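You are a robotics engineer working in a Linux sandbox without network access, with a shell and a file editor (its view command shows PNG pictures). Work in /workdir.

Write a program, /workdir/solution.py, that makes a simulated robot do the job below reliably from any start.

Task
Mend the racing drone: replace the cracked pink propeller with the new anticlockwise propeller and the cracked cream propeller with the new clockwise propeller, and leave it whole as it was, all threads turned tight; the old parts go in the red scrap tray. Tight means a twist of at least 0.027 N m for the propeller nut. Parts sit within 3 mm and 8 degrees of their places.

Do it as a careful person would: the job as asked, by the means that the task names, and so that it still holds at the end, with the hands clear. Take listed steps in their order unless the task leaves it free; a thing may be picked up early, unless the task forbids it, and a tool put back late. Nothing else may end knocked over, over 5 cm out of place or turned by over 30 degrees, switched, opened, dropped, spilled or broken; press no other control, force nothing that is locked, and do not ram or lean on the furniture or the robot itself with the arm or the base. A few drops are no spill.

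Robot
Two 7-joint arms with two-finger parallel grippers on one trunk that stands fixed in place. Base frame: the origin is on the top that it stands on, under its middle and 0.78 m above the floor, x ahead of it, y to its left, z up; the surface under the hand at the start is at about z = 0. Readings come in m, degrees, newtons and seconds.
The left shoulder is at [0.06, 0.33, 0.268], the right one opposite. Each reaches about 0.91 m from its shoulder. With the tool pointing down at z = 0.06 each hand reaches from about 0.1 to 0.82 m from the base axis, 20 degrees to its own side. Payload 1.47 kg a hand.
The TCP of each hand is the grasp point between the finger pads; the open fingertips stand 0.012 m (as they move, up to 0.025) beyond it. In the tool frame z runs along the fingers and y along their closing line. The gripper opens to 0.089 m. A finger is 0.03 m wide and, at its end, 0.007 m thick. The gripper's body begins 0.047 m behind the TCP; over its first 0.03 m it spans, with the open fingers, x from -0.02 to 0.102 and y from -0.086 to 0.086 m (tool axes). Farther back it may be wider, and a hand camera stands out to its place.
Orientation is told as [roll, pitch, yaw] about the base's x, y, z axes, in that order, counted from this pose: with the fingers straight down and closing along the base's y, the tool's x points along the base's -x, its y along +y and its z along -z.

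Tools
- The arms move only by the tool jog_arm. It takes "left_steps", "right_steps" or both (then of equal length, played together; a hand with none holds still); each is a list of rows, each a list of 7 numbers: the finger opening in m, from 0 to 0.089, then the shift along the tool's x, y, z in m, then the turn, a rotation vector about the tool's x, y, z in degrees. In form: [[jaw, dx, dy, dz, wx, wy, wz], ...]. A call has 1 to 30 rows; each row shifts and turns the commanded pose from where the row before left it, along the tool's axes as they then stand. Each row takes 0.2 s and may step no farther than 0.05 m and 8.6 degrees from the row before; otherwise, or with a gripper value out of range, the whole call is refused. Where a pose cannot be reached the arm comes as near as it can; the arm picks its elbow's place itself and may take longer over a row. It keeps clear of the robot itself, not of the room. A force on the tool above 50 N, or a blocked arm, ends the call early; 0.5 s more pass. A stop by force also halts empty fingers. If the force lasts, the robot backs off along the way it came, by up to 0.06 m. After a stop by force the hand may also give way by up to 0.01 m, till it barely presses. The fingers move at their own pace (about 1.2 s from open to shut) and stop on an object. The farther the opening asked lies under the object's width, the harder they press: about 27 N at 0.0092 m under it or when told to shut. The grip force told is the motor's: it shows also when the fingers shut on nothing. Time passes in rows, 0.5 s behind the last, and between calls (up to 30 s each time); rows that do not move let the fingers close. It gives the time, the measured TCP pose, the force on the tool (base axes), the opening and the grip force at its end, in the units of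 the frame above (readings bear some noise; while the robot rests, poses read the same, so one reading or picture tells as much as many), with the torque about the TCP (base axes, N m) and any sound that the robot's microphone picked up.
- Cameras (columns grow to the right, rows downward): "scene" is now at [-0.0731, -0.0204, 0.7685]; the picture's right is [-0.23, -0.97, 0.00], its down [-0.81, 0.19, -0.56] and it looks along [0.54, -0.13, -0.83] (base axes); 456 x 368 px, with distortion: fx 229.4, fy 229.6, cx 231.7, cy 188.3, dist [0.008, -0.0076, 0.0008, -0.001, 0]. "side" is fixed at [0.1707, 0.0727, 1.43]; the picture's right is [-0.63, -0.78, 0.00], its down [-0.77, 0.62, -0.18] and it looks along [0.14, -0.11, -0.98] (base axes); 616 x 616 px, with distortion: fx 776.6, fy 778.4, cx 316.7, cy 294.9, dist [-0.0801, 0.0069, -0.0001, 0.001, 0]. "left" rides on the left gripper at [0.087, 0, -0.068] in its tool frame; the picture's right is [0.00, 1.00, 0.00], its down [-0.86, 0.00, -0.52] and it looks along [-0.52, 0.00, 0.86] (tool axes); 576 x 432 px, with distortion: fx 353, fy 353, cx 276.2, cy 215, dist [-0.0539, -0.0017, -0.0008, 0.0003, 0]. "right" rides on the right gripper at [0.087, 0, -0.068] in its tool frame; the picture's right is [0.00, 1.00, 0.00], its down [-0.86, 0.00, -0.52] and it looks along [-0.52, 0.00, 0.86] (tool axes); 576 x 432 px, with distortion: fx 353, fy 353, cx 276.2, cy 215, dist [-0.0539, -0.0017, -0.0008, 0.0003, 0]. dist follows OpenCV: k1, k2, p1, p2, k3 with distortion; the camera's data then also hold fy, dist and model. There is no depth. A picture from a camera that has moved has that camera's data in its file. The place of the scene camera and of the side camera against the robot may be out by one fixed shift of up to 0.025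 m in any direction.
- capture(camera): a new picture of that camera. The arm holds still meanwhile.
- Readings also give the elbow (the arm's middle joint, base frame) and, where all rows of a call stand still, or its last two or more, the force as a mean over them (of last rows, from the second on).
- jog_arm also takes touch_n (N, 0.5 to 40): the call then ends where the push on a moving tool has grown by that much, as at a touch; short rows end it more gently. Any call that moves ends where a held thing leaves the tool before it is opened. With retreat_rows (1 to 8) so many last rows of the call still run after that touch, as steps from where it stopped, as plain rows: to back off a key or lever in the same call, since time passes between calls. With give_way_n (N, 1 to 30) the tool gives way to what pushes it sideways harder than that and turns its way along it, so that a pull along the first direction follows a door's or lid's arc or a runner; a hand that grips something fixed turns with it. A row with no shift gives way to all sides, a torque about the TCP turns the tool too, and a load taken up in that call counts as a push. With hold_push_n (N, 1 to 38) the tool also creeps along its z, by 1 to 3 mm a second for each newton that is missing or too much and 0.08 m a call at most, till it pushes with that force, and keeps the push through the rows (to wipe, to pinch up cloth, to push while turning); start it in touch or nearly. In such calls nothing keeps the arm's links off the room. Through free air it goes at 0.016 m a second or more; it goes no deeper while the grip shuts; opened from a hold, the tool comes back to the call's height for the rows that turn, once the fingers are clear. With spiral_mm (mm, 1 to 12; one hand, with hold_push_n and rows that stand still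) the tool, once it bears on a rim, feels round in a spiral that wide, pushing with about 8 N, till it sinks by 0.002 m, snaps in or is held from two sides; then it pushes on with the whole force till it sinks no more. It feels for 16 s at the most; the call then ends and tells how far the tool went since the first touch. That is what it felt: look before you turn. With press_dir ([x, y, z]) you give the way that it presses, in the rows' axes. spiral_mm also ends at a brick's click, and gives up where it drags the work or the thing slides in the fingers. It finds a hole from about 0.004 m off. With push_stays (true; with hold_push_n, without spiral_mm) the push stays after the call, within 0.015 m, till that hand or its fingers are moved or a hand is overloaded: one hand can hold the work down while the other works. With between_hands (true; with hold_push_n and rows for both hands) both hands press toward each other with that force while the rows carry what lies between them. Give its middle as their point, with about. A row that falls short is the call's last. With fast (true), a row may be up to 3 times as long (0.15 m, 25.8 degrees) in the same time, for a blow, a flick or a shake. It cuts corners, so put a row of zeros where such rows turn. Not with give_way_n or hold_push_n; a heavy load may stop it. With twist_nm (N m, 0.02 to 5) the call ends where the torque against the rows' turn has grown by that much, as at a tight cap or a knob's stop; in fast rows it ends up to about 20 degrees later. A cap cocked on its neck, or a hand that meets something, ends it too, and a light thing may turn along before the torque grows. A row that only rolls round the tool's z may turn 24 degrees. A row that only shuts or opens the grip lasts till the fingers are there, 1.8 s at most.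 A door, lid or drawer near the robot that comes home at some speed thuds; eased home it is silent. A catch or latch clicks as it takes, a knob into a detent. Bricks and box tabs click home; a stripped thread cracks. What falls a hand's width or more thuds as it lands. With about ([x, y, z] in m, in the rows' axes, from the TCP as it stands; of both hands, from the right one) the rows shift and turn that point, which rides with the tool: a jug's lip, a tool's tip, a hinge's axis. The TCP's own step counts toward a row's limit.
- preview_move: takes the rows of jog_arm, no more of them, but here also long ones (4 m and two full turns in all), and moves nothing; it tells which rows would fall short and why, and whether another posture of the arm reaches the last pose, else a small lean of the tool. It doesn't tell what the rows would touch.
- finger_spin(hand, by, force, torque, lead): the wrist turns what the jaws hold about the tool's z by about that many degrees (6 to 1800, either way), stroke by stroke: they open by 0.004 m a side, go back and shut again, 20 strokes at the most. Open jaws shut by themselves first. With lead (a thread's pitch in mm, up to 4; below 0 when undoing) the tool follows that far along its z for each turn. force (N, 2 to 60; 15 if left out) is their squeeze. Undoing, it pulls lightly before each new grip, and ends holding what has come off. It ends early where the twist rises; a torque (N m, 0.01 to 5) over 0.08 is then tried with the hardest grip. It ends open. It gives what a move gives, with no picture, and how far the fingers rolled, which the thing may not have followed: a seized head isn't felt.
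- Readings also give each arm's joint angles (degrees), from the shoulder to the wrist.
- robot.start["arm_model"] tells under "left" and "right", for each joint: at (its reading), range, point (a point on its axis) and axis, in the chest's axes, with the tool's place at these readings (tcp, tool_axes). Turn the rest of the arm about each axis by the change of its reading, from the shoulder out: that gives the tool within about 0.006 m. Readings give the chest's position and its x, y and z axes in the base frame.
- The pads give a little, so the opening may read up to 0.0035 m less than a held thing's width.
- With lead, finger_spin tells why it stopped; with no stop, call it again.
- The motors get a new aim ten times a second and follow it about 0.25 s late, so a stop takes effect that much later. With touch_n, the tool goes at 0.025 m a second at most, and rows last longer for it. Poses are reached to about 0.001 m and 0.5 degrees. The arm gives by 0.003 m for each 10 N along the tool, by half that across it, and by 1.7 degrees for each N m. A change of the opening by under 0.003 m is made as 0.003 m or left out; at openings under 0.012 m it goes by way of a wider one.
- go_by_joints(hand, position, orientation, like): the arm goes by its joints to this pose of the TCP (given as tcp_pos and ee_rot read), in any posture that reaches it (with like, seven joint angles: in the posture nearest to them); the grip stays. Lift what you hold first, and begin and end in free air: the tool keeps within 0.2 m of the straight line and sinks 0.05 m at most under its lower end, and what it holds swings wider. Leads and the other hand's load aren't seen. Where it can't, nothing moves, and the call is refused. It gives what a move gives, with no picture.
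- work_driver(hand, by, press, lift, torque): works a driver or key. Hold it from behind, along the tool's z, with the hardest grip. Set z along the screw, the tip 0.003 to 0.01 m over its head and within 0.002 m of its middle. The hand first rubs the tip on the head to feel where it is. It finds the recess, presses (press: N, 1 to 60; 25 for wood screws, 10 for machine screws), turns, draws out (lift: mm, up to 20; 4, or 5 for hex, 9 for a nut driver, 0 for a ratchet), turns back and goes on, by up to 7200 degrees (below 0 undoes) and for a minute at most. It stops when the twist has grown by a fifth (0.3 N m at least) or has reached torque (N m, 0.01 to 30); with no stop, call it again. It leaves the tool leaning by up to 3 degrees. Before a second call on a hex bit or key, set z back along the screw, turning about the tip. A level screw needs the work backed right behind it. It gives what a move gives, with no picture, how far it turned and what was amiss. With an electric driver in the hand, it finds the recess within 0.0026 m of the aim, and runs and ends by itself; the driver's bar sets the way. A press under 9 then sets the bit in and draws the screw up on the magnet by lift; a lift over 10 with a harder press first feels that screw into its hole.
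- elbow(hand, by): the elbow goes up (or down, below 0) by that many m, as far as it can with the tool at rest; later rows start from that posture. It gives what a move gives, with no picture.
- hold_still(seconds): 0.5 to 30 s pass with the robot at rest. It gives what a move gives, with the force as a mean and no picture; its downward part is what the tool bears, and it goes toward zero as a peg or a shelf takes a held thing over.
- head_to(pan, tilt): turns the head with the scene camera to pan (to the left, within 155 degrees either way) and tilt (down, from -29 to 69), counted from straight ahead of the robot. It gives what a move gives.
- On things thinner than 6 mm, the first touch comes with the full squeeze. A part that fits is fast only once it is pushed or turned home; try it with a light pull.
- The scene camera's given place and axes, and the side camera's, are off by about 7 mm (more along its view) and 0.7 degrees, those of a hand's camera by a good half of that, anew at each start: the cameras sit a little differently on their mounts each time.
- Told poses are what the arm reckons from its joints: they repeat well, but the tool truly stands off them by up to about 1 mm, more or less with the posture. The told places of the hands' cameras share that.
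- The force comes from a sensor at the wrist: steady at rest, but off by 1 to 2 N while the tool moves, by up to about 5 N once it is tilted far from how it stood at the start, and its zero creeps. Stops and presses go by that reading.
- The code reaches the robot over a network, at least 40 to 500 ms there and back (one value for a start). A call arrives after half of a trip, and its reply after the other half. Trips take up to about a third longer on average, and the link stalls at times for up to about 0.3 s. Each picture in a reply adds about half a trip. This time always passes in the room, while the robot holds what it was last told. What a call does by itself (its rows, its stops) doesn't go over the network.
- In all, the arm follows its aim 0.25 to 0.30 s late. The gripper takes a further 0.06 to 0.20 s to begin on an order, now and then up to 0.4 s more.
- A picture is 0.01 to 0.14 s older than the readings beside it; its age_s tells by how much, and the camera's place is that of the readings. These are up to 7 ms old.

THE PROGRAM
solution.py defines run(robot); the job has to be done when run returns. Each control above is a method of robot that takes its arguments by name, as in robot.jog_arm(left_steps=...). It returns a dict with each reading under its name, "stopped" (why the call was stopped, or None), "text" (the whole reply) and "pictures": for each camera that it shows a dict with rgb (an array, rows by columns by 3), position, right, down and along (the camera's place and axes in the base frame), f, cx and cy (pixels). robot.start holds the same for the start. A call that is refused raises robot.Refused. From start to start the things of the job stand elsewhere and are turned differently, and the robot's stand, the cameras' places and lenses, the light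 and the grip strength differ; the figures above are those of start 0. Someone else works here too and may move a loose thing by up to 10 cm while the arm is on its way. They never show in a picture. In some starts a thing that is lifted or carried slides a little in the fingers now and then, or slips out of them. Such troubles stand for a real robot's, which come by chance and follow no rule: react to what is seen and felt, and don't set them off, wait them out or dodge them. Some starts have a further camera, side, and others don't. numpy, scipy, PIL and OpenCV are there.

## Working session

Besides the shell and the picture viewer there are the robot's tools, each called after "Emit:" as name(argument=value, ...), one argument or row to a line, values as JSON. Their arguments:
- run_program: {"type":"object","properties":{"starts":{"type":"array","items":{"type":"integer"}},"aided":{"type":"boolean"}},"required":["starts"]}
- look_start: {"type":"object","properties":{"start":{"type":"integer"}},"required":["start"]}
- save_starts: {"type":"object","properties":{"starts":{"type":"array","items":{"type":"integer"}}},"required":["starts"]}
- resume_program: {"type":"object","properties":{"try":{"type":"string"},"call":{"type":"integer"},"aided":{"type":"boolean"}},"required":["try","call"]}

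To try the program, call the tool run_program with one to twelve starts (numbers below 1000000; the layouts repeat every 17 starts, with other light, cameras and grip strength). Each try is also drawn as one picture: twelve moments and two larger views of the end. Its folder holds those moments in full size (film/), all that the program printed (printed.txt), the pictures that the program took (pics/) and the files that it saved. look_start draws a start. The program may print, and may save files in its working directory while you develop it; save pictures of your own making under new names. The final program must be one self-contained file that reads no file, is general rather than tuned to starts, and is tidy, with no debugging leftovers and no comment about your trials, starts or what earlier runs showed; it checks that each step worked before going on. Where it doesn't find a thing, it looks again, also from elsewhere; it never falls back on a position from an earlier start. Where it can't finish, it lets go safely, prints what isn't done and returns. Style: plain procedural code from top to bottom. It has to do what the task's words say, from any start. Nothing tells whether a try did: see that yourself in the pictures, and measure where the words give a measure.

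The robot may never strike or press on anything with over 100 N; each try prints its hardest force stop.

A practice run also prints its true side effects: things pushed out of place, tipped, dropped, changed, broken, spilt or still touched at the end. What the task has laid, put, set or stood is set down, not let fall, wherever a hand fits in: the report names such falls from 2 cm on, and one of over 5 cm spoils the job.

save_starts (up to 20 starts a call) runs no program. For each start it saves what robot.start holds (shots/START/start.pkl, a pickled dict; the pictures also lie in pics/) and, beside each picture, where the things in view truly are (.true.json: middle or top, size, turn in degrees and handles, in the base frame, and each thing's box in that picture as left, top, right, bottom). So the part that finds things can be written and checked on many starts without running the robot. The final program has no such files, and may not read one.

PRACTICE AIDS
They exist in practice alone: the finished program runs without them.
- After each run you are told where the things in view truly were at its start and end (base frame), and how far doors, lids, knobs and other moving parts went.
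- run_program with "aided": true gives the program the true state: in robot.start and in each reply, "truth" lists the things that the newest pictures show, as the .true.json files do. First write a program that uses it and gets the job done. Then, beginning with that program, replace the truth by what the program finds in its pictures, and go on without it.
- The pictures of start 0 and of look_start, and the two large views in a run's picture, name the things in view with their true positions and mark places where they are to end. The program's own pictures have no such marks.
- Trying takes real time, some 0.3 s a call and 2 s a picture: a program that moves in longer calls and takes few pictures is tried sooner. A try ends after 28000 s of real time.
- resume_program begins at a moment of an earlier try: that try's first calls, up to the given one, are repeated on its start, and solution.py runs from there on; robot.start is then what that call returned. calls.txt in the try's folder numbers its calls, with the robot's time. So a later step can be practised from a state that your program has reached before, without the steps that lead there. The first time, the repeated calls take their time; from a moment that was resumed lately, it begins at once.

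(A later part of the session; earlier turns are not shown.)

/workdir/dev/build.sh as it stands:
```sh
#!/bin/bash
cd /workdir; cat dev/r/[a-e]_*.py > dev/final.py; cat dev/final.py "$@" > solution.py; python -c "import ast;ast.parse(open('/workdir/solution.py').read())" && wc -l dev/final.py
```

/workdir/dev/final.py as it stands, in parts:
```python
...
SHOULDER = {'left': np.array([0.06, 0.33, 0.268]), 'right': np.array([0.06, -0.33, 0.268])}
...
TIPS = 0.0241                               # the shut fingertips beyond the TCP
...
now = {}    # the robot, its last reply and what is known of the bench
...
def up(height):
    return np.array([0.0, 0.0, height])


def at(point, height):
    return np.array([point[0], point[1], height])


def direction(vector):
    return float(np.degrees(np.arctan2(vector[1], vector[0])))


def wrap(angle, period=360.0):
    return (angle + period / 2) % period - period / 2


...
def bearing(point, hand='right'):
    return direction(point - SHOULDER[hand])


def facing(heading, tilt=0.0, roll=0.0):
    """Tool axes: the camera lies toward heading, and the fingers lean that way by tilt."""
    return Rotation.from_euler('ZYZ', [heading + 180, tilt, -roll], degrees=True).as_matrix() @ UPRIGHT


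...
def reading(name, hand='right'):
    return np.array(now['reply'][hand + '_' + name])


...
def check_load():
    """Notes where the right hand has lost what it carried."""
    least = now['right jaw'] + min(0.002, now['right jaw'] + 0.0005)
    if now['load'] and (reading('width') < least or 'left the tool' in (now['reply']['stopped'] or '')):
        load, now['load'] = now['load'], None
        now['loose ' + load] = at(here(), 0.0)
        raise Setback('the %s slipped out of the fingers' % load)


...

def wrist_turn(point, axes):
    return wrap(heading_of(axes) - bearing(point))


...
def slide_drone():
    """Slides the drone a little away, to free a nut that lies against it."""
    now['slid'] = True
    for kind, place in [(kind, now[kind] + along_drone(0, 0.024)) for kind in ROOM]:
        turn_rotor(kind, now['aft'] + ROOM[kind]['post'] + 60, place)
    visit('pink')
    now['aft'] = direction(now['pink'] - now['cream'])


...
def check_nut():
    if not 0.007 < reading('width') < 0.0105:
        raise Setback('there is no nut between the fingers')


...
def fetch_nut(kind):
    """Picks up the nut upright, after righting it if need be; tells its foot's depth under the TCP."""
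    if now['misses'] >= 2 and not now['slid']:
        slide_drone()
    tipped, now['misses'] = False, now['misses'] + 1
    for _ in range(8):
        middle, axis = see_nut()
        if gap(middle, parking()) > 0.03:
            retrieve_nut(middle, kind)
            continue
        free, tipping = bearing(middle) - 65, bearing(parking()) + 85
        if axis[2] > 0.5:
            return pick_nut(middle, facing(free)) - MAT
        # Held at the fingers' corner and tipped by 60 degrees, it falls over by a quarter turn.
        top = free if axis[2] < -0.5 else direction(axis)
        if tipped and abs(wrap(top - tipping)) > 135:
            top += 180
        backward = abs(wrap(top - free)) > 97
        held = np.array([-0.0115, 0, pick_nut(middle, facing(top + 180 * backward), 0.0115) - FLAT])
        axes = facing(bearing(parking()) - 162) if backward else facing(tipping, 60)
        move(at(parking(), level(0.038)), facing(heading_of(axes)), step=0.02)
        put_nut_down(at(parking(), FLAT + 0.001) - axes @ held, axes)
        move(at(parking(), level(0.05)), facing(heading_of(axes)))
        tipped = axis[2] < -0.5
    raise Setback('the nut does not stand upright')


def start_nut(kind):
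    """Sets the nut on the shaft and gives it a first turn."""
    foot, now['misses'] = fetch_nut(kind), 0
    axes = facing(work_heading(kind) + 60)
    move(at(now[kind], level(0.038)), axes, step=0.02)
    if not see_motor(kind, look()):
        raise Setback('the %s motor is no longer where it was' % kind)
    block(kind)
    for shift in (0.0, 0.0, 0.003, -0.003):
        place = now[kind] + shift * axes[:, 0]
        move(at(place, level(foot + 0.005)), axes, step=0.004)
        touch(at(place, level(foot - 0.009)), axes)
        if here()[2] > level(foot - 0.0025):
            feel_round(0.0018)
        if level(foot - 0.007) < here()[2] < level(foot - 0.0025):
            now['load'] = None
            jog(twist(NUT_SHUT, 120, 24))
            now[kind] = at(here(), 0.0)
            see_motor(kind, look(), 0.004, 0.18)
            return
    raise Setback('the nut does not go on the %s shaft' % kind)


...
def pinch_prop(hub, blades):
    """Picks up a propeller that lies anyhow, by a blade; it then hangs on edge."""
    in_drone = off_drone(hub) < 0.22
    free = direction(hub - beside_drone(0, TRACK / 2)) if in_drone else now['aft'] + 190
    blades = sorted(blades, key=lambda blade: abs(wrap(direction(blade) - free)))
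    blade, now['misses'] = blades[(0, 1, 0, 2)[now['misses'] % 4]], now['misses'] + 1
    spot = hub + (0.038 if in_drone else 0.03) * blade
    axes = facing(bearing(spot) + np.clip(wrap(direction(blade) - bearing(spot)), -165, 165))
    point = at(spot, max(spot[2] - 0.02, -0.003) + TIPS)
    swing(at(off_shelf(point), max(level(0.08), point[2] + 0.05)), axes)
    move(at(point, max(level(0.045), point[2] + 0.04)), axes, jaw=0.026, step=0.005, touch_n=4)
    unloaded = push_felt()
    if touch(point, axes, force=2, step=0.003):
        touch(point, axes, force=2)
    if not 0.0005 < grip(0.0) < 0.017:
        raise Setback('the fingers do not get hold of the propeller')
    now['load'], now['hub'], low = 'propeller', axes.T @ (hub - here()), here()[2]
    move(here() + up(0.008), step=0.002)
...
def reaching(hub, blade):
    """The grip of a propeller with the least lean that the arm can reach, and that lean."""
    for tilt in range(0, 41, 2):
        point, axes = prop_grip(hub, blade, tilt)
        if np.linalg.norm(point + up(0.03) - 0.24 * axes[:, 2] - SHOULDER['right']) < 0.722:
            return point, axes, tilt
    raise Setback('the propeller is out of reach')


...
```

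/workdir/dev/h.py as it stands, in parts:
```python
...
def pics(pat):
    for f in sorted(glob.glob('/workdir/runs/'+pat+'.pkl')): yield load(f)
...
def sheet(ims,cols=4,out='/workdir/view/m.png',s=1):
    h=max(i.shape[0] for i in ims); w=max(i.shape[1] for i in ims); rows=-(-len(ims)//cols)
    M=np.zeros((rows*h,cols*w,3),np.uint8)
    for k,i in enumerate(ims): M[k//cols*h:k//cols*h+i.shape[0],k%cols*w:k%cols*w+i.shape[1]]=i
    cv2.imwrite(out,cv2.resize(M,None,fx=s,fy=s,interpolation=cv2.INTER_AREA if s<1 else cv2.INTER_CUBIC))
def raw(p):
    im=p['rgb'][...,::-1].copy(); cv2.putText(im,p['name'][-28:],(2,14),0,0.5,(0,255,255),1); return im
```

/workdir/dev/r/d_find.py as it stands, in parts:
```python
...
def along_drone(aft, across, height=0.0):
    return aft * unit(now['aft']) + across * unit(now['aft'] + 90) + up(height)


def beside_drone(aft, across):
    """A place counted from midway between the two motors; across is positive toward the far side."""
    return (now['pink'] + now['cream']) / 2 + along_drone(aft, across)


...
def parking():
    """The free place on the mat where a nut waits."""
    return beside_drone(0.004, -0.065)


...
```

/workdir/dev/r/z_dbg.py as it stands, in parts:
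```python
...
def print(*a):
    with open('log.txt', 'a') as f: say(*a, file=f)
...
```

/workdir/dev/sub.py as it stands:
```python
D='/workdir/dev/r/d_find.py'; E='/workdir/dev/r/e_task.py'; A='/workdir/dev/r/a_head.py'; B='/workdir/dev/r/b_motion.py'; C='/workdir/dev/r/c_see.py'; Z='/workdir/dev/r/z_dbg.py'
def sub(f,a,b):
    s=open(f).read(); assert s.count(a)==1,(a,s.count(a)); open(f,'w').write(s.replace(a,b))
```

```bash
cd /workdir; ls runs | tr '\n' ' ' | cut -c1-3000; grep -l -i "someone\|moved by" runs/*/*.txt | head
```

```text
002_start0 003_start0 004_start0 005_start0 006_start0 007_start0 008_start0 009_start0 010_start0 011_start0 012_start0 013_start0 014_start0 015_start0 016_start0 017_start0 018_start0 019_start0 020_start0 021_start0 022_start0 023_start0 024_start0 024_start16 024_start8 025_start0 026_start0 027_start0 028_start0 029_start0 030_start0 031_start0 032_start0 033_start0 034_start9 035_start103 035_start106 035_start109 035_start113 036_start119 036_start120 036_start121 036_start122 036_start123 036_start124 036_start125 036_start126 036_start127 036_start129 037_start119 038_start14 038_start16 038_start3 038_start8 039_start123 039_start126 040_start113 040_start122 040_start123 040_start125 040_start127 040_start129 040_start131 040_start132 040_start134 040_start14 040_start16 040_start9 041_start16 042_start16 043_start132 044_start132 045_start9 046_start119 046_start120 046_start121 046_start122 046_start123 046_start124 046_start126 046_start127 046_start132 046_start134 047_start119 047_start120 047_start121 047_start122 047_start123 047_start124 047_start125 047_start127 047_start129 047_start134 047_start16 047_start9 048_start0 048_start119 049_start119 049_start120 049_start122 049_start123 049_start124 049_start126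 049_start127 049_start132 050_start120 050_start123 050_start132 051_start119 051_start120 051_start121 051_start123 051_start124 051_start127 051_start129 051_start134 051_start16 051_start9 
```

```bash
cd /workdir; sed -n '335,341p;360,364p' runs/051_start124/calls.txt | cut -c1-260; cat runs/051_start124/printed.txt | head -20; python - <<'E'
exec(open('/workdir/dev/h.py').read())
ps=list(pics('051_start124/04[89]_*'))+list(pics('051_start124/050_*'))
sheet([raw(p) for p in ps],3,s=0.8)
for t in ps[0]['truth']: print(t['name'],t.get('centre'),t.get('size'))
E
```

```text
335 747.7 s go_by_joints
336 753.2 s jog_arm
337 754.2 s hold_still
338 757.9 s jog_arm
339 760.2 s jog_arm
340 761.7 s jog_arm
341 763.1 s jog_arm
360 796.0 s jog_arm
361 797.1 s hold_still
362 802.1 s jog_arm
363 803.4 s jog_arm
364 804.6 s jog_arm
clockwise propeller [0.459, -0.053, 0.035] [0.114, 0.106, 0.008]
anticlockwise propeller [0.457, -0.233, 0.035] [0.108, 0.107, 0.008]
anticlockwise propeller [0.33, -0.047, 0.035] [0.104, 0.113, 0.008]
clockwise propeller [0.597, 0.168, 0.004] [0.108, 0.11, 0.008]
propeller nut [0.469, -0.059, 0.041] [0.009, 0.008, 0.007]
propeller nut [0.468, -0.237, 0.041] [0.009, 0.008, 0.007]
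propeller nut [0.333, -0.059, 0.041] [0.009, 0.008, 0.007]
propeller nut [0.407, -0.302, 0.007] [0.009, 0.008, 0.007]
cracked pink propeller [0.292, -0.491, 0.008] [0.108, 0.107, 0.008]
cracked cream propeller [0.295, -0.47, 0.015] [0.108, 0.11, 0.008]
red scrap tray None [0.15, 0.15]
spare arm [0.289, 0.545, 0.005] [0.122, 0.021, 0.005]
spare arm [0.317, 0.545, 0.005] [0.122, 0.021, 0.005]
spare parts tray [0.327, 0.545, 0.009] [0.17, 0.12, 0.018]
spare nut [0.363, 0.212, 0.006] [0.009, 0.008, 0.007]
spare nut [0.384, 0.227, 0.006] [0.009, 0.008, 0.007]
```

View /workdir/view/m.png

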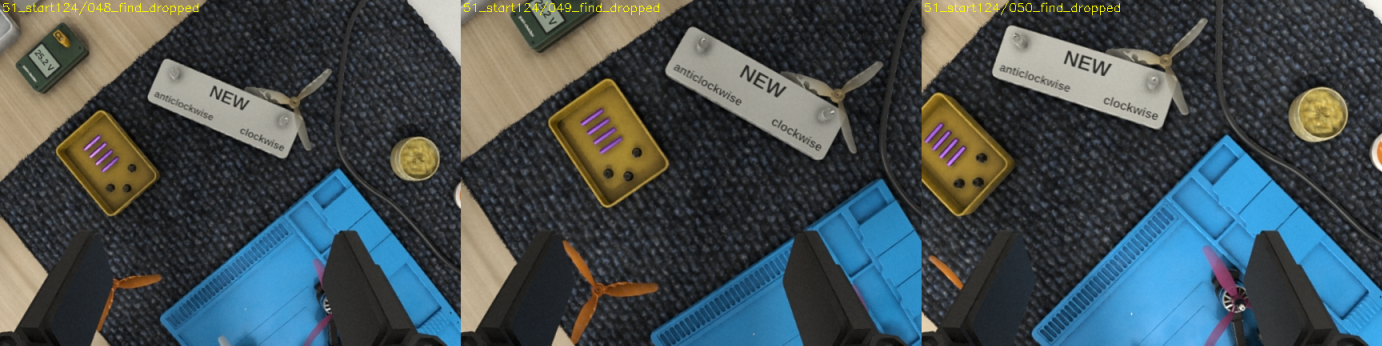

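```bash
cd /workdir; cp -r dev/r dev/r_051; python - <<'E'
exec(open('dev/sub.py').read())
sub(D,"return beside_drone(0.004, -0.065)","return beside_drone(0.004, -0.08)")
sub(E,"if not 0.007 < reading('width') < 0.0105:","if not 0.006 < reading('width') < 0.0105:")
sub(B,"least = now['right jaw'] + min(0.002, now['right jaw'] + 0.0005)","least = now['right jaw'] + min(0.0015, now['right jaw'] + 0.0005)")
sub(E,"""        free, tipping = bearing(middle) - 65, bearing(parking()) + 85
""","""        free, tipping, now['misses'] = bearing(middle) - 65, bearing(parking()) + 85, 0
""")
sub(E,"foot, now['misses'] = fetch_nut(kind), 0","foot = fetch_nut(kind)")
sub(E,"along_drone(0, 0.024))","along_drone(0, 0.022))")
sub(B,'''def wrist_turn(point, axes):''','''def in_reach(point, axes):
    return np.linalg.norm(point + up(0.03) - 0.24 * axes[:, 2] - SHOULDER['right']) < 0.722


def wrist_turn(point, axes):''')
sub(E,"""        if np.linalg.norm(point + up(0.03) - 0.24 * axes[:, 2] - SHOULDER['right']) < 0.722:
""","""        if in_reach(point, axes):
""")
sub(E,"""    axes = facing(bearing(spot) + np.clip(wrap(direction(blade) - bearing(spot)), -165, 165))
    point = at(spot, max(spot[2] - 0.02, -0.003) + TIPS)
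""","""    heading = bearing(spot) + np.clip(wrap(direction(blade) - bearing(spot)), -165, 165)
    point = at(spot, max(spot[2] - 0.02, -0.003) + TIPS)
    axes = facing(heading, next((tilt for tilt in range(0, 21, 2) if in_reach(point, facing(heading, tilt))), 0))
""")
E
dev/build.sh dev/r/z_dbg.py
```

```text
1277 dev/final.py
```

Emit:
run_program(
  starts=[220,213,206,207,208,209,210,211,212,218,219,205],
  aided=true,
)

```text
start 220: the program ran to its end; ended at 996 s after 434 calls; force stops 0; side effects: none; picture: runs/052_start220/film.png
truly, at the start (base frame, m): clockwise propeller middle [0.411, -0.2, 0.035], turned -90.0 degrees; anticlockwise propeller middle [0.451, 0.123, 0.024], turned -71.0 degrees; anticlockwise propeller middle [0.282, -0.196, 0.035], turned -90.0 degrees; clockwise propeller middle [0.491, -0.001, 0.024], turned -71.0 degrees; propeller nut middle [0.422, -0.206, 0.041], turned -90.0 degrees; propeller nut middle [0.423, -0.384, 0.041], turned -90.0 degrees; propeller nut middle [0.286, -0.208, 0.041], turned -90.0 degrees; propeller nut middle [0.289, -0.387, 0.041], turned -90.0 degrees; cracked pink propeller middle [0.433, -0.388, 0.035], turned -90.0 degrees; cracked cream propeller middle [0.296, -0.378, 0.035], turned -90.0 degrees; red scrap tray top [0.245, -0.655, 0.004], turned -90.0 degrees; propeller stand middle [0.451, 0.051, 0.015], turned -71.0 degrees; first screw box lid middle [0.505, -0.138, 0.01], turned to -0.0 degrees (shut 0.0, open 150.0); second screw box lid middle [0.505, -0.178, 0.01], turned to -0.0 degrees (shut 0.0, open 150.0); rear right motor middle [0.422, -0.206, 0.022], turned to -0.0 degrees (shut 0.0, open 360.0); third screw box lid middle [0.505, -0.219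, 0.01], turned to -0.0 degrees (shut 0.0, open 150.0)
truly, at the end (base frame, m): clockwise propeller middle [0.409, -0.197, 0.035], turned -88.0 degrees; anticlockwise propeller middle [0.417, -0.377, 0.035], turned 90.0 degrees; anticlockwise propeller middle [0.28, -0.197, 0.035], turned -88.0 degrees; clockwise propeller middle [0.304, -0.392, 0.035], turned -156.0 degrees; propeller nut middle [0.42, -0.203, 0.041], turned -88.0 degrees; propeller nut middle [0.427, -0.381, 0.041], turned -19.0 degrees; propeller nut middle [0.284, -0.21, 0.041], turned -88.0 degrees; propeller nut middle [0.293, -0.389, 0.041], turned -32.0 degrees; cracked pink propeller middle [0.241, -0.639, 0.008], turned 172.0 degrees; cracked cream propeller middle [0.244, -0.619, 0.015], turned -43.0 degrees; red scrap tray top [0.245, -0.655, 0.004], turned -90.0 degrees; front left motor middle [0.293, -0.389, 0.022], turned to 41.5 degrees (shut 0.0, open 360.0); spare motor middle [0.312, 0.447, 0.02], turned -35.0 degrees; flight battery middle [0.367, 0.55, 0.019], turned -90.0 degrees; spare arm middle [0.239, 0.395, 0.005], turned -90.0 degrees; spare motor middle [0.305, 0.403, 0.02], turned -110.0 degrees
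truly, parts that move: first screw box lid turns from 0 (shut) to 150 (open) degrees: -0 at the start, -0 to -0 on the way, -0 at the end; second screw box lid turns from 0 (shut) to 150 (open) degrees: -0 at the start, -0 to -0 on the way, -0 at the end; rear right motor turns from 0 (shut) to 360 (open) degrees: -0 at the start, -0 to -0 on the way, -0 at the end; third screw box lid turns from 0 (shut) to 150 (open) degrees: -0 at the start, -0 to -0 on the way, -0 at the end; battery connector turns from 0 (shut) to 82 (open) degrees: 67.1 at the start, 67.1 to 67.1 on the way, 67.1 at the end; front left motor turns from 0 (shut) to 360 (open) degrees: -0 at the start, -24.6 to 96.3 on the way, 41.5 at the end; front right motor turns from 0 (shut) to 360 (open) degrees: -0 at the start, -0 to -0 on the way, -0 at the end; rear left motor turns from 0 (shut) to 360 (open) degrees: -0 at the start, -24.8 to 74.6 on the way, 39.9 at the end

start 213: the program ran to its end; ended at 970 s after 417 calls; force stops 0; side effects: none; picture: runs/052_start213/film.png
truly, at the start (base frame, m): clockwise propeller middle [0.461, -0.1, 0.035], turned -90.0 degrees; anticlockwise propeller middle [0.553, 0.236, 0.024], turned -87.0 degrees; anticlockwise propeller middle [0.332, -0.096, 0.035], turned -90.0 degrees; clockwise propeller middle [0.557, 0.105, 0.024], turned -87.0 degrees; propeller nut middle [0.472, -0.106, 0.041], turned -90.0 degrees; propeller nut middle [0.473, -0.284, 0.041], turned -90.0 degrees; propeller nut middle [0.336, -0.108, 0.041], turned -90.0 degrees; propeller nut middle [0.339, -0.287, 0.041], turned -90.0 degrees; cracked pink propeller middle [0.483, -0.288, 0.035], turned -90.0 degrees; cracked cream propeller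 middle [0.346, -0.278, 0.035], turned -90.0 degrees; red scrap tray top [0.295, -0.555, 0.004], turned -90.0 degrees; battery connector middle [0.415, -0.16, 0.055], turned to 67.1 degrees (shut 0.0, open 82.0); drinking glass middle [0.606, -0.488, 0.052], turned -90.0 degrees; soldering iron middle [0.663, -0.592, 0.113], turned -91.0 degrees; coiled cable middle [0.688, -0.444, 0.467], turned -4.0 degrees; front right motor middle [0.336, -0.108, 0.022], turned to -0.0 degrees (shut 0.0, open 360.0)
truly, at the end (base frame, m): clockwise propeller middle [0.456, -0.102, 0.035], turned -92.0 degrees; anticlockwise propeller middle [0.47, -0.281, 0.035], turned -40.0 degrees; anticlockwise propeller middle [0.327, -0.093, 0.035], turned -92.0 degrees; clockwise propeller middle [0.337, -0.287, 0.035], turned -153.0 degrees; propeller nut middle [0.466, -0.109, 0.041], turned -92.0 degrees; propeller nut middle [0.46, -0.286, 0.041], turned -13.0 degrees; propeller nut middle [0.33, -0.105, 0.041], turned -92.0 degrees; propeller nut middle [0.326, -0.284, 0.041], turned -17.0 degrees; cracked pink propeller middle [0.29, -0.54, 0.008], turned 170.0 degrees; cracked cream propeller middle [0.295, -0.518, 0.015], turned -41.0 degrees; red scrap tray top [0.295, -0.555, 0.004], turned -90.0 degrees; spare arm middle [0.289, 0.495, 0.005], turned -90.0 degrees; spare arm middle [0.317, 0.495, 0.005], turned -90.0 degrees; front left motor middle [0.326, -0.284, 0.022], turned to 47.4 degrees (shut 0.0, open 360.0); spare parts tray middle [0.327, 0.495, 0.009], turned -90.0 degrees; spare motor middle [0.362, 0.547, 0.02], turned -35.0 degrees
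truly, parts that move: battery connector turns from 0 (shut) to 82 (open) degrees: 67.1 at the start, 67.1 to 67.1 on the way, 67.1 at the end; front right motor turns from 0 (shut) to 360 (open) degrees: -0 at the start, -0 to -0 on the way, 0 at the end; front left motor turns from 0 (shut) to 360 (open) degrees: -0 at the start, -0.9 to 97.2 on the way, 47.4 at the end; rear left motor turns from 0 (shut) to 360 (open) degrees: -0 at the start, -9.5 to 62.9 on the way, 18.6 at the end; rear right motor turns from 0 (shut) to 360 (open) degrees: 0 at the start, 0 to 0 on the way, -0 at the end; second screw box lid turns from 0 (shut) to 150 (open) degrees: -0 at the start, -0 to -0 on the way, -0 at the end; third screw box lid turns from 0 (shut) to 150 (open) degrees: -0 at the start, -0 to -0 on the way, -0 at the end; first screw box lid turns from 0 (shut) to 150 (open) degrees: -0 at the start, -0 to -0 on the way, -0 at the end

start 206: the program ran to its end; ended at 1187 s after 502 calls; force stops 0; side effects: none; picture: runs/052_start206/film.png
truly, at the start (base frame, m): clockwise propeller middle [0.461, -0.05, 0.035], turned -90.0 degrees; anticlockwise propeller middle [0.51, 0.273, 0.024], turned -68.0 degrees; anticlockwise propeller middle [0.332, -0.046, 0.035], turned -90.0 degrees; clockwise propeller middle [0.556, 0.151, 0.024], turned -68.0 degrees; propeller nut middle [0.472, -0.056, 0.041], turned -90.0 degrees; propeller nut middle [0.473, -0.234, 0.041], turned -90.0 degrees; propeller nut middle [0.336, -0.058, 0.041], turned -90.0 degrees; propeller nut middle [0.339, -0.237, 0.041], turned -90.0 degrees; cracked pink propeller middle [0.483, -0.238, 0.035], turned -90.0 degrees; cracked cream propeller middle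 [0.346, -0.228, 0.035], turned -90.0 degrees; red scrap tray top [0.295, -0.505, 0.004], turned -90.0 degrees; front left motor middle [0.339, -0.237, 0.022], turned to -0.0 degrees (shut 0.0, open 360.0); rear left motor middle [0.473, -0.234, 0.022], turned to -0.0 degrees (shut 0.0, open 360.0); battery connector middle [0.415, -0.11, 0.055], turned to 67.1 degrees (shut 0.0, open 82.0); coiled cable middle [0.688, -0.394, 0.467], turned -4.0 degrees; red scrap tray middle [0.295, -0.505, 0.013], turned -90.0 degrees
truly, at the end (base frame, m): clockwise propeller middle [0.461, -0.042, 0.035], turned -88.0 degrees; anticlockwise propeller middle [0.469, -0.23, 0.035], turned 135.0 degrees; anticlockwise propeller middle [0.332, -0.043, 0.035], turned -88.0 degrees; clockwise propeller middle [0.357, -0.236, 0.035], turned -150.0 degrees; propeller nut middle [0.472, -0.048, 0.041], turned -88.0 degrees; propeller nut middle [0.479, -0.226, 0.041], turned -5.0 degrees; propeller nut middle [0.336, -0.055, 0.041], turned -88.0 degrees; propeller nut middle [0.345, -0.234, 0.041], turned 51.0 degrees; cracked pink propeller middle [0.292, -0.489, 0.008], turned 170.0 degrees; cracked cream propeller middle [0.297, -0.468, 0.015], turned -41.0 degrees; red scrap tray top [0.295, -0.505, 0.004], turned -90.0 degrees; spare arm middle [0.289, 0.545, 0.005], turned -90.0 degrees; spare arm middle [0.317, 0.545, 0.005], turned -90.0 degrees; spare parts tray middle [0.327, 0.545, 0.009], turned -90.0 degrees; front left motor middle [0.345, -0.234, 0.022], turned to 60.2 degrees (shut 0.0, open 360.0); spare motor middle [0.355, 0.553, 0.02], turned -110.0 degrees
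truly, parts that move: front left motor turns from 0 (shut) to 360 (open) degrees: -0 at the start, -10.6 to 111.3 on the way, 60.2 at the end; rear left motor turns from 0 (shut) to 360 (open) degrees: -0 at the start, -22.5 to 84.1 on the way, 83.9 at the end; battery connector turns from 0 (shut) to 82 (open) degrees: 67.1 at the start, 67.1 to 67.1 on the way, 67.1 at the end; front right motor turns from 0 (shut) to 360 (open) degrees: -0 at the start, -0 to -0 on the way, -0 at the end; rear right motor turns from 0 (shut) to 360 (open) degrees: 0 at the start, 0 to 0 on the way, -0 at the end; second screw box lid turns from 0 (shut) to 150 (open) degrees: -0 at the start, -0 to -0 on the way, -0 at the end; third screw box lid turns from 0 (shut) to 150 (open) degrees: -0 at the start, -0 to -0 on the way, -0 at the end; first screw box lid turns from 0 (shut) to 150 (open) degrees: -0 at the start, -0 to -0 on the way, -0 at the end

start 207: the program ran to its end; ended at 1123 s after 425 calls; force stops 0; side effects: none; picture: runs/052_start207/film.png
truly, at the start (base frame, m): clockwise propeller middle [0.411, -0.1, 0.035], turned -90.0 degrees; anticlockwise propeller middle [0.503, 0.221, 0.024], turned -103.0 degrees; anticlockwise propeller middle [0.282, -0.096, 0.035], turned -90.0 degrees; clockwise propeller middle [0.471, 0.095, 0.024], turned -103.0 degrees; propeller nut middle [0.422, -0.106, 0.041], turned -90.0 degrees; propeller nut middle [0.423, -0.284, 0.041], turned -90.0 degrees; propeller nut middle [0.286, -0.108, 0.041], turned -90.0 degrees; propeller nut middle [0.289, -0.287, 0.041], turned -90.0 degrees; cracked pink propeller middle [0.433, -0.288, 0.035], turned -90.0 degrees; cracked cream propeller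 middle [0.296, -0.278, 0.035], turned -90.0 degrees; red scrap tray top [0.245, -0.555, 0.004], turned -90.0 degrees; coiled cable middle [0.638, -0.444, 0.467], turned -4.0 degrees; soldering iron middle [0.613, -0.592, 0.113], turned -91.0 degrees; battery connector middle [0.365, -0.16, 0.055], turned to 67.1 degrees (shut 0.0, open 82.0); drinking glass middle [0.556, -0.488, 0.052], turned -90.0 degrees; front right motor middle [0.286, -0.108, 0.022], turned to -0.0 degrees (shut 0.0, open 360.0)
truly, at the end (base frame, m): clockwise propeller middle [0.405, -0.095, 0.035], turned -85.0 degrees; anticlockwise propeller middle [0.443, -0.272, 0.035], turned -36.0 degrees; anticlockwise propeller middle [0.276, -0.103, 0.035], turned -85.0 degrees; clockwise propeller middle [0.312, -0.295, 0.035], turned -152.0 degrees; propeller nut middle [0.416, -0.1, 0.041], turned -85.0 degrees; propeller nut middle [0.434, -0.277, 0.041], turned 107.0 degrees; propeller nut middle [0.281, -0.115, 0.041], turned -85.0 degrees; propeller nut middle [0.3, -0.293, 0.041], turned -24.0 degrees; cracked pink propeller middle [0.243, -0.54, 0.008], turned 172.0 degrees; cracked cream propeller middle [0.247, -0.519, 0.015], turned -43.0 degrees; red scrap tray top [0.245, -0.555, 0.004], turned -90.0 degrees; spare arm middle [0.239, 0.495, 0.005], turned -90.0 degrees; spare arm middle [0.267, 0.495, 0.005], turned -90.0 degrees; spare motor middle [0.312, 0.547, 0.02], turned -35.0 degrees; spare parts tray middle [0.277, 0.495, 0.009], turned -90.0 degrees; spare motor middle [0.305, 0.503, 0.02], turned -110.0 degrees
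truly, parts that move: battery connector turns from 0 (shut) to 82 (open) degrees: 67.1 at the start, 67.1 to 67.1 on the way, 67.1 at the end; front right motor turns from 0 (shut) to 360 (open) degrees: -0 at the start, -0 to -0 on the way, -0 at the end; front left motor turns from 0 (shut) to 360 (open) degrees: -0 at the start, -4.9 to 96.5 on the way, 40.9 at the end; rear left motor turns from 0 (shut) to 360 (open) degrees: -0 at the start, -8.9 to 124.2 on the way, 75 at the end; rear right motor turns from 0 (shut) to 360 (open) degrees: -0 at the start, -0 to -0 on the way, -0 at the end; second screw box lid turns from 0 (shut) to 150 (open) degrees: -0 at the start, -0 to -0 on the way, -0 at the end; third screw box lid turns from 0 (shut) to 150 (open) degrees: -0 at the start, -0 to -0 on the way, -0 at the end; first screw box lid turns from 0 (shut) to 150 (open) degrees: -0 at the start, -0 to -0 on the way, -0 at the end

start 208: the program ran to its end; ended at 1082 s after 420 calls; force stops 0; side effects: none; picture: runs/052_start208/film.png
truly, at the start (base frame, m): clockwise propeller middle [0.411, -0.05, 0.035], turned -90.0 degrees; anticlockwise propeller middle [0.429, 0.264, 0.024], turned -87.0 degrees; anticlockwise propeller middle [0.282, -0.046, 0.035], turned -90.0 degrees; clockwise propeller middle [0.433, 0.133, 0.024], turned -87.0 degrees; propeller nut middle [0.422, -0.056, 0.041], turned -90.0 degrees; propeller nut middle [0.423, -0.234, 0.041], turned -90.0 degrees; propeller nut middle [0.286, -0.058, 0.041], turned -90.0 degrees; propeller nut middle [0.289, -0.237, 0.041], turned -90.0 degrees; cracked pink propeller middle [0.433, -0.238, 0.035], turned -90.0 degrees; cracked cream propeller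 middle [0.296, -0.228, 0.035], turned -90.0 degrees; red scrap tray top [0.245, -0.505, 0.004], turned -90.0 degrees; coiled cable middle [0.638, -0.394, 0.467], turned -4.0 degrees; battery connector middle [0.365, -0.11, 0.055], turned to 67.1 degrees (shut 0.0, open 82.0); rear right motor middle [0.422, -0.056, 0.022], turned to -0.0 degrees (shut 0.0, open 360.0); first screw box lid middle [0.505, 0.012, 0.01], turned to -0.0 degrees (shut 0.0, open 150.0); second screw box lid middle [0.505, -0.028, 0.01], turned to -0.0 degrees (shut 0.0, open 150.0)
truly, at the end (base frame, m): clockwise propeller middle [0.406, -0.057, 0.035], turned -88.0 degrees; anticlockwise propeller middle [0.434, -0.235, 0.035], turned -36.0 degrees; anticlockwise propeller middle [0.277, -0.058, 0.035], turned -88.0 degrees; clockwise propeller middle [0.302, -0.252, 0.035], turned -154.0 degrees; propeller nut middle [0.417, -0.063, 0.041], turned -88.0 degrees; propeller nut middle [0.425, -0.241, 0.041], turned -59.0 degrees; propeller nut middle [0.281, -0.071, 0.041], turned -88.0 degrees; propeller nut middle [0.291, -0.249, 0.041], turned -1.0 degrees; cracked pink propeller middle [0.241, -0.492, 0.008], turned 172.0 degrees; cracked cream propeller middle [0.246, -0.472, 0.015], turned -44.0 degrees; red scrap tray top [0.245, -0.505, 0.004], turned -90.0 degrees; spare arm middle [0.239, 0.545, 0.005], turned -90.0 degrees; spare arm middle [0.267, 0.545, 0.005], turned -90.0 degrees; spare parts tray middle [0.277, 0.545, 0.009], turned -90.0 degrees; spare motor middle [0.305, 0.553, 0.02], turned -110.0 degrees; spare motor middle [0.307, 0.51, 0.02], turned -90.0 degrees
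truly, parts that move: battery connector turns from 0 (shut) to 82 (open) degrees: 67.1 at the start, 67.1 to 67.1 on the way, 67.1 at the end; rear right motor turns from 0 (shut) to 360 (open) degrees: -0 at the start, -0 to -0 on the way, 0 at the end; first screw box lid turns from 0 (shut) to 150 (open) degrees: -0 at the start, -0 to -0 on the way, -0 at the end; second screw box lid turns from 0 (shut) to 150 (open) degrees: -0 at the start, -0 to -0 on the way, -0 at the end; front left motor turns from 0 (shut) to 360 (open) degrees: -0 at the start, -11 to 103.1 on the way, 42.4 at the end; front right motor turns from 0 (shut) to 360 (open) degrees: -0 at the start, -0 to -0 on the way, 0 at the end; rear left motor turns from 0 (shut) to 360 (open) degrees: -0 at the start, -22.9 to 89.9 on the way, 48.4 at the end; third screw box lid turns from 0 (shut) to 150 (open) degrees: -0 at the start, -0 to -0 on the way, -0 at the end

start 209: the program ran to its end; ended at 1273 s after 663 calls; force stops 0; side effects: none; picture: runs/052_start209/film.png
truly, at the start (base frame, m): clockwise propeller middle [0.461, -0.05, 0.035], turned -90.0 degrees; anticlockwise propeller middle [0.514, 0.279, 0.024], turned -64.0 degrees; anticlockwise propeller middle [0.332, -0.046, 0.035], turned -90.0 degrees; clockwise propeller middle [0.569, 0.16, 0.024], turned -64.0 degrees; propeller nut middle [0.472, -0.056, 0.041], turned -90.0 degrees; propeller nut middle [0.473, -0.234, 0.041], turned -90.0 degrees; propeller nut middle [0.336, -0.058, 0.041], turned -90.0 degrees; propeller nut middle [0.339, -0.237, 0.041], turned -90.0 degrees; cracked pink propeller middle [0.483, -0.238, 0.035], turned -90.0 degrees; cracked cream propeller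 middle [0.346, -0.228, 0.035], turned -90.0 degrees; red scrap tray top [0.295, -0.505, 0.004], turned -90.0 degrees; front left motor middle [0.339, -0.237, 0.022], turned to -0.0 degrees (shut 0.0, open 360.0); battery connector middle [0.415, -0.11, 0.055], turned to 67.1 degrees (shut 0.0, open 82.0); rear right motor middle [0.472, -0.056, 0.022], turned to -0.0 degrees (shut 0.0, open 360.0); rear left motor middle [0.473, -0.234, 0.022], turned to -0.0 degrees (shut 0.0, open 360.0); racing drone middle [0.403, -0.147, 0.047], turned -90.0 degrees
truly, at the end (base frame, m): clockwise propeller middle [0.453, -0.057, 0.035], turned -92.0 degrees; anticlockwise propeller middle [0.448, -0.237, 0.035], turned 90.0 degrees; anticlockwise propeller middle [0.324, -0.049, 0.035], turned -92.0 degrees; clockwise propeller middle [0.334, -0.233, 0.035], turned -105.0 degrees; propeller nut middle [0.463, -0.064, 0.041], turned -92.0 degrees; propeller nut middle [0.459, -0.241, 0.041], turned 19.0 degrees; propeller nut middle [0.327, -0.061, 0.041], turned -92.0 degrees; propeller nut middle [0.408, -0.324, 0.007], turned -22.0 degrees; cracked pink propeller middle [0.292, -0.493, 0.008], turned 170.0 degrees; cracked cream propeller middle [0.296, -0.47, 0.015], turned -44.0 degrees; red scrap tray top [0.295, -0.505, 0.004], turned -90.0 degrees; spare arm middle [0.289, 0.545, 0.005], turned -90.0 degrees; spare arm middle [0.317, 0.545, 0.005], turned -90.0 degrees; spare parts tray middle [0.327, 0.545, 0.009], turned -90.0 degrees; front left motor middle [0.325, -0.24, 0.022], turned to 50.8 degrees (shut 0.0, open 360.0); spare motor middle [0.355, 0.553, 0.02], turned -110.0 degrees
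truly, parts that move: front left motor turns from 0 (shut) to 360 (open) degrees: -0 at the start, -36.1 to 58 on the way, 50.8 at the end; battery connector turns from 0 (shut) to 82 (open) degrees: 67.1 at the start, 67.1 to 67.1 on the way, 67.1 at the end; rear right motor turns from 0 (shut) to 360 (open) degrees: -0 at the start, -0 to -0 on the way, -0 at the end; rear left motor turns from 0 (shut) to 360 (open) degrees: -0 at the start, -22 to 96.4 on the way, 67.4 at the end; front right motor turns from 0 (shut) to 360 (open) degrees: -0 at the start, -0 to -0 on the way, 0 at the end; second screw box lid turns from 0 (shut) to 150 (open) degrees: -0 at the start, -0 to -0 on the way, -0 at the end; first screw box lid turns from 0 (shut) to 150 (open) degrees: -0 at the start, -0 to -0 on the way, -0 at the end; third screw box lid turns from 0 (shut) to 150 (open) degrees: -0 at the start, -0 to -0 on the way, -0 at the end

start 210: the program ran to its end; ended at 1259 s after 509 calls; force stops 0; side effects: none; picture: runs/052_start210/film.png
truly, at the start (base frame, m): clockwise propeller middle [0.461, -0.15, 0.035], turned -90.0 degrees; anticlockwise propeller middle [0.5, 0.169, 0.024], turned -90.0 degrees; anticlockwise propeller middle [0.332, -0.146, 0.035], turned -90.0 degrees; clockwise propeller middle [0.498, 0.038, 0.024], turned -90.0 degrees; propeller nut middle [0.472, -0.156, 0.041], turned -90.0 degrees; propeller nut middle [0.473, -0.334, 0.041], turned -90.0 degrees; propeller nut middle [0.336, -0.158, 0.041], turned -90.0 degrees; propeller nut middle [0.339, -0.337, 0.041], turned -90.0 degrees; cracked pink propeller middle [0.483, -0.338, 0.035], turned -90.0 degrees; cracked cream propeller middle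 [0.346, -0.328, 0.035], turned -90.0 degrees; red scrap tray top [0.295, -0.605, 0.004], turned -90.0 degrees; coiled cable middle [0.688, -0.494, 0.467], turned -4.0 degrees; battery connector middle [0.415, -0.21, 0.055], turned to 67.1 degrees (shut 0.0, open 82.0); rear right motor middle [0.472, -0.156, 0.022], turned to -0.0 degrees (shut 0.0, open 360.0); first screw box lid middle [0.555, -0.087, 0.01], turned to -0.0 degrees (shut 0.0, open 150.0); second screw box lid middle [0.555, -0.127, 0.01], turned to -0.0 degrees (shut 0.0, open 150.0)
truly, at the end (base frame, m): clockwise propeller middle [0.449, -0.148, 0.035], turned -81.0 degrees; anticlockwise propeller middle [0.495, -0.32, 0.035], turned -19.0 degrees; anticlockwise propeller middle [0.321, -0.163, 0.035], turned -81.0 degrees; clockwise propeller middle [0.367, -0.353, 0.035], turned -147.0 degrees; propeller nut middle [0.46, -0.153, 0.041], turned -81.0 degrees; propeller nut middle [0.488, -0.329, 0.041], turned 21.0 degrees; propeller nut middle [0.326, -0.175, 0.041], turned -81.0 degrees; propeller nut middle [0.356, -0.351, 0.041], turned -33.0 degrees; cracked pink propeller middle [0.294, -0.591, 0.008], turned 171.0 degrees; cracked cream propeller middle [0.296, -0.569, 0.015], turned -46.0 degrees; red scrap tray top [0.295, -0.605, 0.004], turned -90.0 degrees; front left motor middle [0.356, -0.351, 0.022], turned to 52.2 degrees (shut 0.0, open 360.0); spare arm middle [0.289, 0.445, 0.005], turned -90.0 degrees; spare motor middle [0.362, 0.497, 0.02], turned -35.0 degrees; spare arm middle [0.317, 0.445, 0.005], turned -90.0 degrees; spare parts tray middle [0.327, 0.445, 0.009], turned -90.0 degrees
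truly, parts that move: battery connector turns from 0 (shut) to 82 (open) degrees: 67.1 at the start, 67.1 to 67.1 on the way, 67.1 at the end; rear right motor turns from 0 (shut) to 360 (open) degrees: -0 at the start, -0 to -0 on the way, -0 at the end; first screw box lid turns from 0 (shut) to 150 (open) degrees: -0 at the start, -0 to -0 on the way, -0 at the end; second screw box lid turns from 0 (shut) to 150 (open) degrees: -0 at the start, -0 to -0 on the way, -0 at the end; front left motor turns from 0 (shut) to 360 (open) degrees: -0 at the start, -21.1 to 105.4 on the way, 52.2 at the end; front right motor turns from 0 (shut) to 360 (open) degrees: -0 at the start, -0 to -0 on the way, -0 at the end; rear left motor turns from 0 (shut) to 360 (open) degrees: -0 at the start, -18.2 to 167.4 on the way, 143.1 at the end; third screw box lid turns from 0 (shut) to 150 (open) degrees: -0 at the start, -0 to -0 on the way, -0 at the end

start 211: the program ran to its end; ended at 1102 s after 417 calls; force stops 0; side effects: none; picture: runs/052_start211/film.png
truly, at the start (base frame, m): clockwise propeller middle [0.461, -0.1, 0.035], turned -90.0 degrees; anticlockwise propeller middle [0.527, 0.221, 0.024], turned -100.0 degrees; anticlockwise propeller middle [0.332, -0.096, 0.035], turned -90.0 degrees; clockwise propeller middle [0.502, 0.093, 0.024], turned -100.0 degrees; propeller nut middle [0.472, -0.106, 0.041], turned -90.0 degrees; propeller nut middle [0.473, -0.284, 0.041], turned -90.0 degrees; propeller nut middle [0.336, -0.108, 0.041], turned -90.0 degrees; propeller nut middle [0.339, -0.287, 0.041], turned -90.0 degrees; cracked pink propeller middle [0.483, -0.288, 0.035], turned -90.0 degrees; cracked cream propeller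 middle [0.346, -0.278, 0.035], turned -90.0 degrees; red scrap tray top [0.295, -0.555, 0.004], turned -90.0 degrees; battery connector middle [0.415, -0.16, 0.055], turned to 67.1 degrees (shut 0.0, open 82.0); front right motor middle [0.336, -0.108, 0.022], turned to -0.0 degrees (shut 0.0, open 360.0); rear right motor middle [0.472, -0.106, 0.022], turned to -0.0 degrees (shut 0.0, open 360.0); racing drone middle [0.403, -0.197, 0.047], turned -90.0 degrees; silicone repair mat middle [0.433, -0.216, 0.004], turned -90.0 degrees
truly, at the end (base frame, m): clockwise propeller middle [0.455, -0.105, 0.035], turned -93.0 degrees; anticlockwise propeller middle [0.469, -0.285, 0.035], turned -39.0 degrees; anticlockwise propeller middle [0.327, -0.095, 0.035], turned -93.0 degrees; clockwise propeller middle [0.336, -0.29, 0.035], turned -155.0 degrees; propeller nut middle [0.466, -0.112, 0.041], turned -93.0 degrees; propeller nut middle [0.459, -0.29, 0.041], turned 4.0 degrees; propeller nut middle [0.33, -0.108, 0.041], turned -93.0 degrees; propeller nut middle [0.325, -0.287, 0.041], turned -19.0 degrees; cracked pink propeller middle [0.291, -0.54, 0.008], turned 171.0 degrees; cracked cream propeller middle [0.295, -0.52, 0.015], turned -42.0 degrees; red scrap tray top [0.295, -0.555, 0.004], turned -90.0 degrees; spare arm middle [0.289, 0.495, 0.005], turned -90.0 degrees; spare arm middle [0.317, 0.495, 0.005], turned -90.0 degrees; front left motor middle [0.325, -0.287, 0.022], turned to 32.7 degrees (shut 0.0, open 360.0); spare parts tray middle [0.327, 0.495, 0.009], turned -90.0 degrees; spare motor middle [0.362, 0.547, 0.02], turned -35.0 degrees
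truly, parts that move: battery connector turns from 0 (shut) to 82 (open) degrees: 67.1 at the start, 67.1 to 67.1 on the way, 67.1 at the end; front right motor turns from 0 (shut) to 360 (open) degrees: -0 at the start, -0 to -0 on the way, 0 at the end; rear right motor turns from 0 (shut) to 360 (open) degrees: -0 at the start, -0 to -0 on the way, 0 at the end; front left motor turns from 0 (shut) to 360 (open) degrees: -0 at the start, -7.1 to 83.5 on the way, 32.7 at the end; rear left motor turns from 0 (shut) to 360 (open) degrees: -0 at the start, -10.4 to 91.5 on the way, 52.6 at the end; second screw box lid turns from 0 (shut) to 150 (open) degrees: -0 at the start, -0 to -0 on the way, -0 at the end; third screw box lid turns from 0 (shut) to 150 (open) degrees: -0 at the start, -0 to -0 on the way, -0 at the end; first screw box lid turns from 0 (shut) to 150 (open) degrees: -0 at the start, -0 to -0 on the way, -0 at the end

start 212: the program ran to its end; ended at 968 s after 420 calls; force stops 0; side effects: none; picture: runs/052_start212/film.png
truly, at the start (base frame, m): clockwise propeller middle [0.411, 0.0, 0.035], turned -90.0 degrees; anticlockwise propeller middle [0.485, 0.321, 0.024], turned -102.0 degrees; anticlockwise propeller middle [0.282, 0.004, 0.035], turned -90.0 degrees; clockwise propeller middle [0.455, 0.194, 0.024], turned -102.0 degrees; propeller nut middle [0.422, -0.006, 0.041], turned -90.0 degrees; propeller nut middle [0.423, -0.184, 0.041], turned -90.0 degrees; propeller nut middle [0.286, -0.008, 0.041], turned -90.0 degrees; propeller nut middle [0.289, -0.187, 0.041], turned -90.0 degrees; cracked pink propeller middle [0.433, -0.188, 0.035], turned -90.0 degrees; cracked cream propeller middle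 [0.296, -0.178, 0.035], turned -90.0 degrees; red scrap tray top [0.245, -0.455, 0.004], turned -90.0 degrees; coiled cable middle [0.638, -0.344, 0.467], turned -4.0 degrees; battery connector middle [0.365, -0.06, 0.055], turned to 67.1 degrees (shut 0.0, open 82.0); rear right motor middle [0.422, -0.006, 0.022], turned to -0.0 degrees (shut 0.0, open 360.0); racing drone middle [0.353, -0.097, 0.047], turned -90.0 degrees; front right motor middle [0.286, -0.008, 0.022], turned to -0.0 degrees (shut 0.0, open 360.0)
truly, at the end (base frame, m): clockwise propeller middle [0.411, 0.011, 0.035], turned -88.0 degrees; anticlockwise propeller middle [0.437, -0.167, 0.035], turned -36.0 degrees; anticlockwise propeller middle [0.282, 0.012, 0.035], turned -88.0 degrees; clockwise propeller middle [0.305, -0.181, 0.035], turned -146.0 degrees; propeller nut middle [0.422, 0.005, 0.041], turned -88.0 degrees; propeller nut middle [0.427, -0.173, 0.041], turned -50.0 degrees; propeller nut middle [0.286, -0.001, 0.041], turned -88.0 degrees; propeller nut middle [0.294, -0.18, 0.041], turned -41.0 degrees; cracked pink propeller middle [0.24, -0.439, 0.008], turned 169.0 degrees; cracked cream propeller middle [0.247, -0.419, 0.015], turned -39.0 degrees; red scrap tray top [0.245, -0.455, 0.004], turned -90.0 degrees; spare arm middle [0.267, 0.595, 0.005], turned -90.0 degrees; spare parts tray middle [0.277, 0.595, 0.009], turned -90.0 degrees; spare motor middle [0.307, 0.56, 0.02], turned -90.0 degrees; spare motor middle [0.305, 0.603, 0.02], turned -110.0 degrees; spare motor middle [0.312, 0.647, 0.02], turned -35.0 degrees
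truly, parts that move: battery connector turns from 0 (shut) to 82 (open) degrees: 67.1 at the start, 67.1 to 67.1 on the way, 67.1 at the end; rear right motor turns from 0 (shut) to 360 (open) degrees: -0 at the start, -0 to -0 on the way, 0 at the end; front right motor turns from 0 (shut) to 360 (open) degrees: -0 at the start, -0 to -0 on the way, -0 at the end; front left motor turns from 0 (shut) to 360 (open) degrees: -0 at the start, -20.6 to 70.8 on the way, 20.6 at the end; rear left motor turns from 0 (shut) to 360 (open) degrees: -0 at the start, -23.1 to 94.6 on the way, 52.5 at the end; second screw box lid turns from 0 (shut) to 150 (open) degrees: -0 at the start, -0 to -0 on the way, -0 at the end; third screw box lid turns from 0 (shut) to 150 (open) degrees: -0 at the start, -0 to -0 on the way, -0 at the end; first screw box lid turns from 0 (shut) to 150 (open) degrees: -0 at the start, -0 to -0 on the way, -0 at the end

start 218: the program ran to its end; ended at 965 s after 418 calls; force stops 0; side effects: none; picture: runs/052_start218/film.png
truly, at the start (base frame, m): clockwise propeller middle [0.411, -0.15, 0.035], turned -90.0 degrees; anticlockwise propeller middle [0.479, 0.174, 0.024], turned -63.0 degrees; anticlockwise propeller middle [0.282, -0.146, 0.035], turned -90.0 degrees; clockwise propeller middle [0.537, 0.057, 0.024], turned -63.0 degrees; propeller nut middle [0.422, -0.156, 0.041], turned -90.0 degrees; propeller nut middle [0.423, -0.334, 0.041], turned -90.0 degrees; propeller nut middle [0.286, -0.158, 0.041], turned -90.0 degrees; propeller nut middle [0.289, -0.337, 0.041], turned -90.0 degrees; cracked pink propeller middle [0.433, -0.338, 0.035], turned -90.0 degrees; cracked cream propeller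 middle [0.296, -0.328, 0.035], turned -90.0 degrees; coiled cable middle [0.638, -0.494, 0.467], turned -4.0 degrees; rear left motor middle [0.423, -0.334, 0.022], turned to -0.0 degrees (shut 0.0, open 360.0); front left motor middle [0.289, -0.337, 0.022], turned to -0.0 degrees (shut 0.0, open 360.0); battery connector middle [0.365, -0.21, 0.055], turned to 67.1 degrees (shut 0.0, open 82.0); racing drone middle [0.353, -0.247, 0.047], turned -90.0 degrees; rear right motor middle [0.422, -0.156, 0.022], turned to -0.0 degrees (shut 0.0, open 360.0)
truly, at the end (base frame, m): clockwise propeller middle [0.405, -0.15, 0.035], turned -92.0 degrees; anticlockwise propeller middle [0.399, -0.33, 0.035], turned 89.0 degrees; anticlockwise propeller middle [0.277, -0.14, 0.035], turned -92.0 degrees; clockwise propeller middle [0.287, -0.335, 0.035], turned -155.0 degrees; propeller nut middle [0.416, -0.156, 0.041], turned -92.0 degrees; propeller nut middle [0.409, -0.334, 0.041], turned -12.0 degrees; propeller nut middle [0.28, -0.153, 0.041], turned -92.0 degrees; propeller nut middle [0.275, -0.332, 0.041], turned -25.0 degrees; cracked pink propeller middle [0.241, -0.59, 0.008], turned 170.0 degrees; cracked cream propeller middle [0.245, -0.569, 0.015], turned -42.0 degrees; red scrap tray top [0.245, -0.605, 0.004], turned -90.0 degrees; spare motor middle [0.312, 0.497, 0.02], turned -35.0 degrees; spare arm middle [0.267, 0.445, 0.005], turned -90.0 degrees; spare motor middle [0.305, 0.453, 0.02], turned -110.0 degrees; spare parts tray middle [0.277, 0.445, 0.009], turned -90.0 degrees; front left motor middle [0.275, -0.332, 0.022], turned to 54.9 degrees (shut 0.0, open 360.0)
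truly, parts that move: rear left motor turns from 0 (shut) to 360 (open) degrees: -0 at the start, -17.6 to 100.6 on the way, 64 at the end; front left motor turns from 0 (shut) to 360 (open) degrees: -0 at the start, -11.1 to 101.6 on the way, 54.9 at the end; battery connector turns from 0 (shut) to 82 (open) degrees: 67.1 at the start, 67.1 to 67.1 on the way, 67.1 at the end; rear right motor turns from 0 (shut) to 360 (open) degrees: -0 at the start, -0 to -0 on the way, 0 at the end; front right motor turns from 0 (shut) to 360 (open) degrees: -0 at the start, -0 to -0 on the way, 0 at the end; second screw box lid turns from 0 (shut) to 150 (open) degrees: -0 at the start, -0 to -0 on the way, -0 at the end; first screw box lid turns from 0 (shut) to 150 (open) degrees: -0 at the start, -0 to -0 on the way, -0 at the end; third screw box lid turns from 0 (shut) to 150 (open) degrees: -0 at the start, -0 to -0 on the way, -0 at the end

start 219: the program ran to its end; ended at 1020 s after 441 calls; force stops 0; side effects: none; picture: runs/052_start219/film.png
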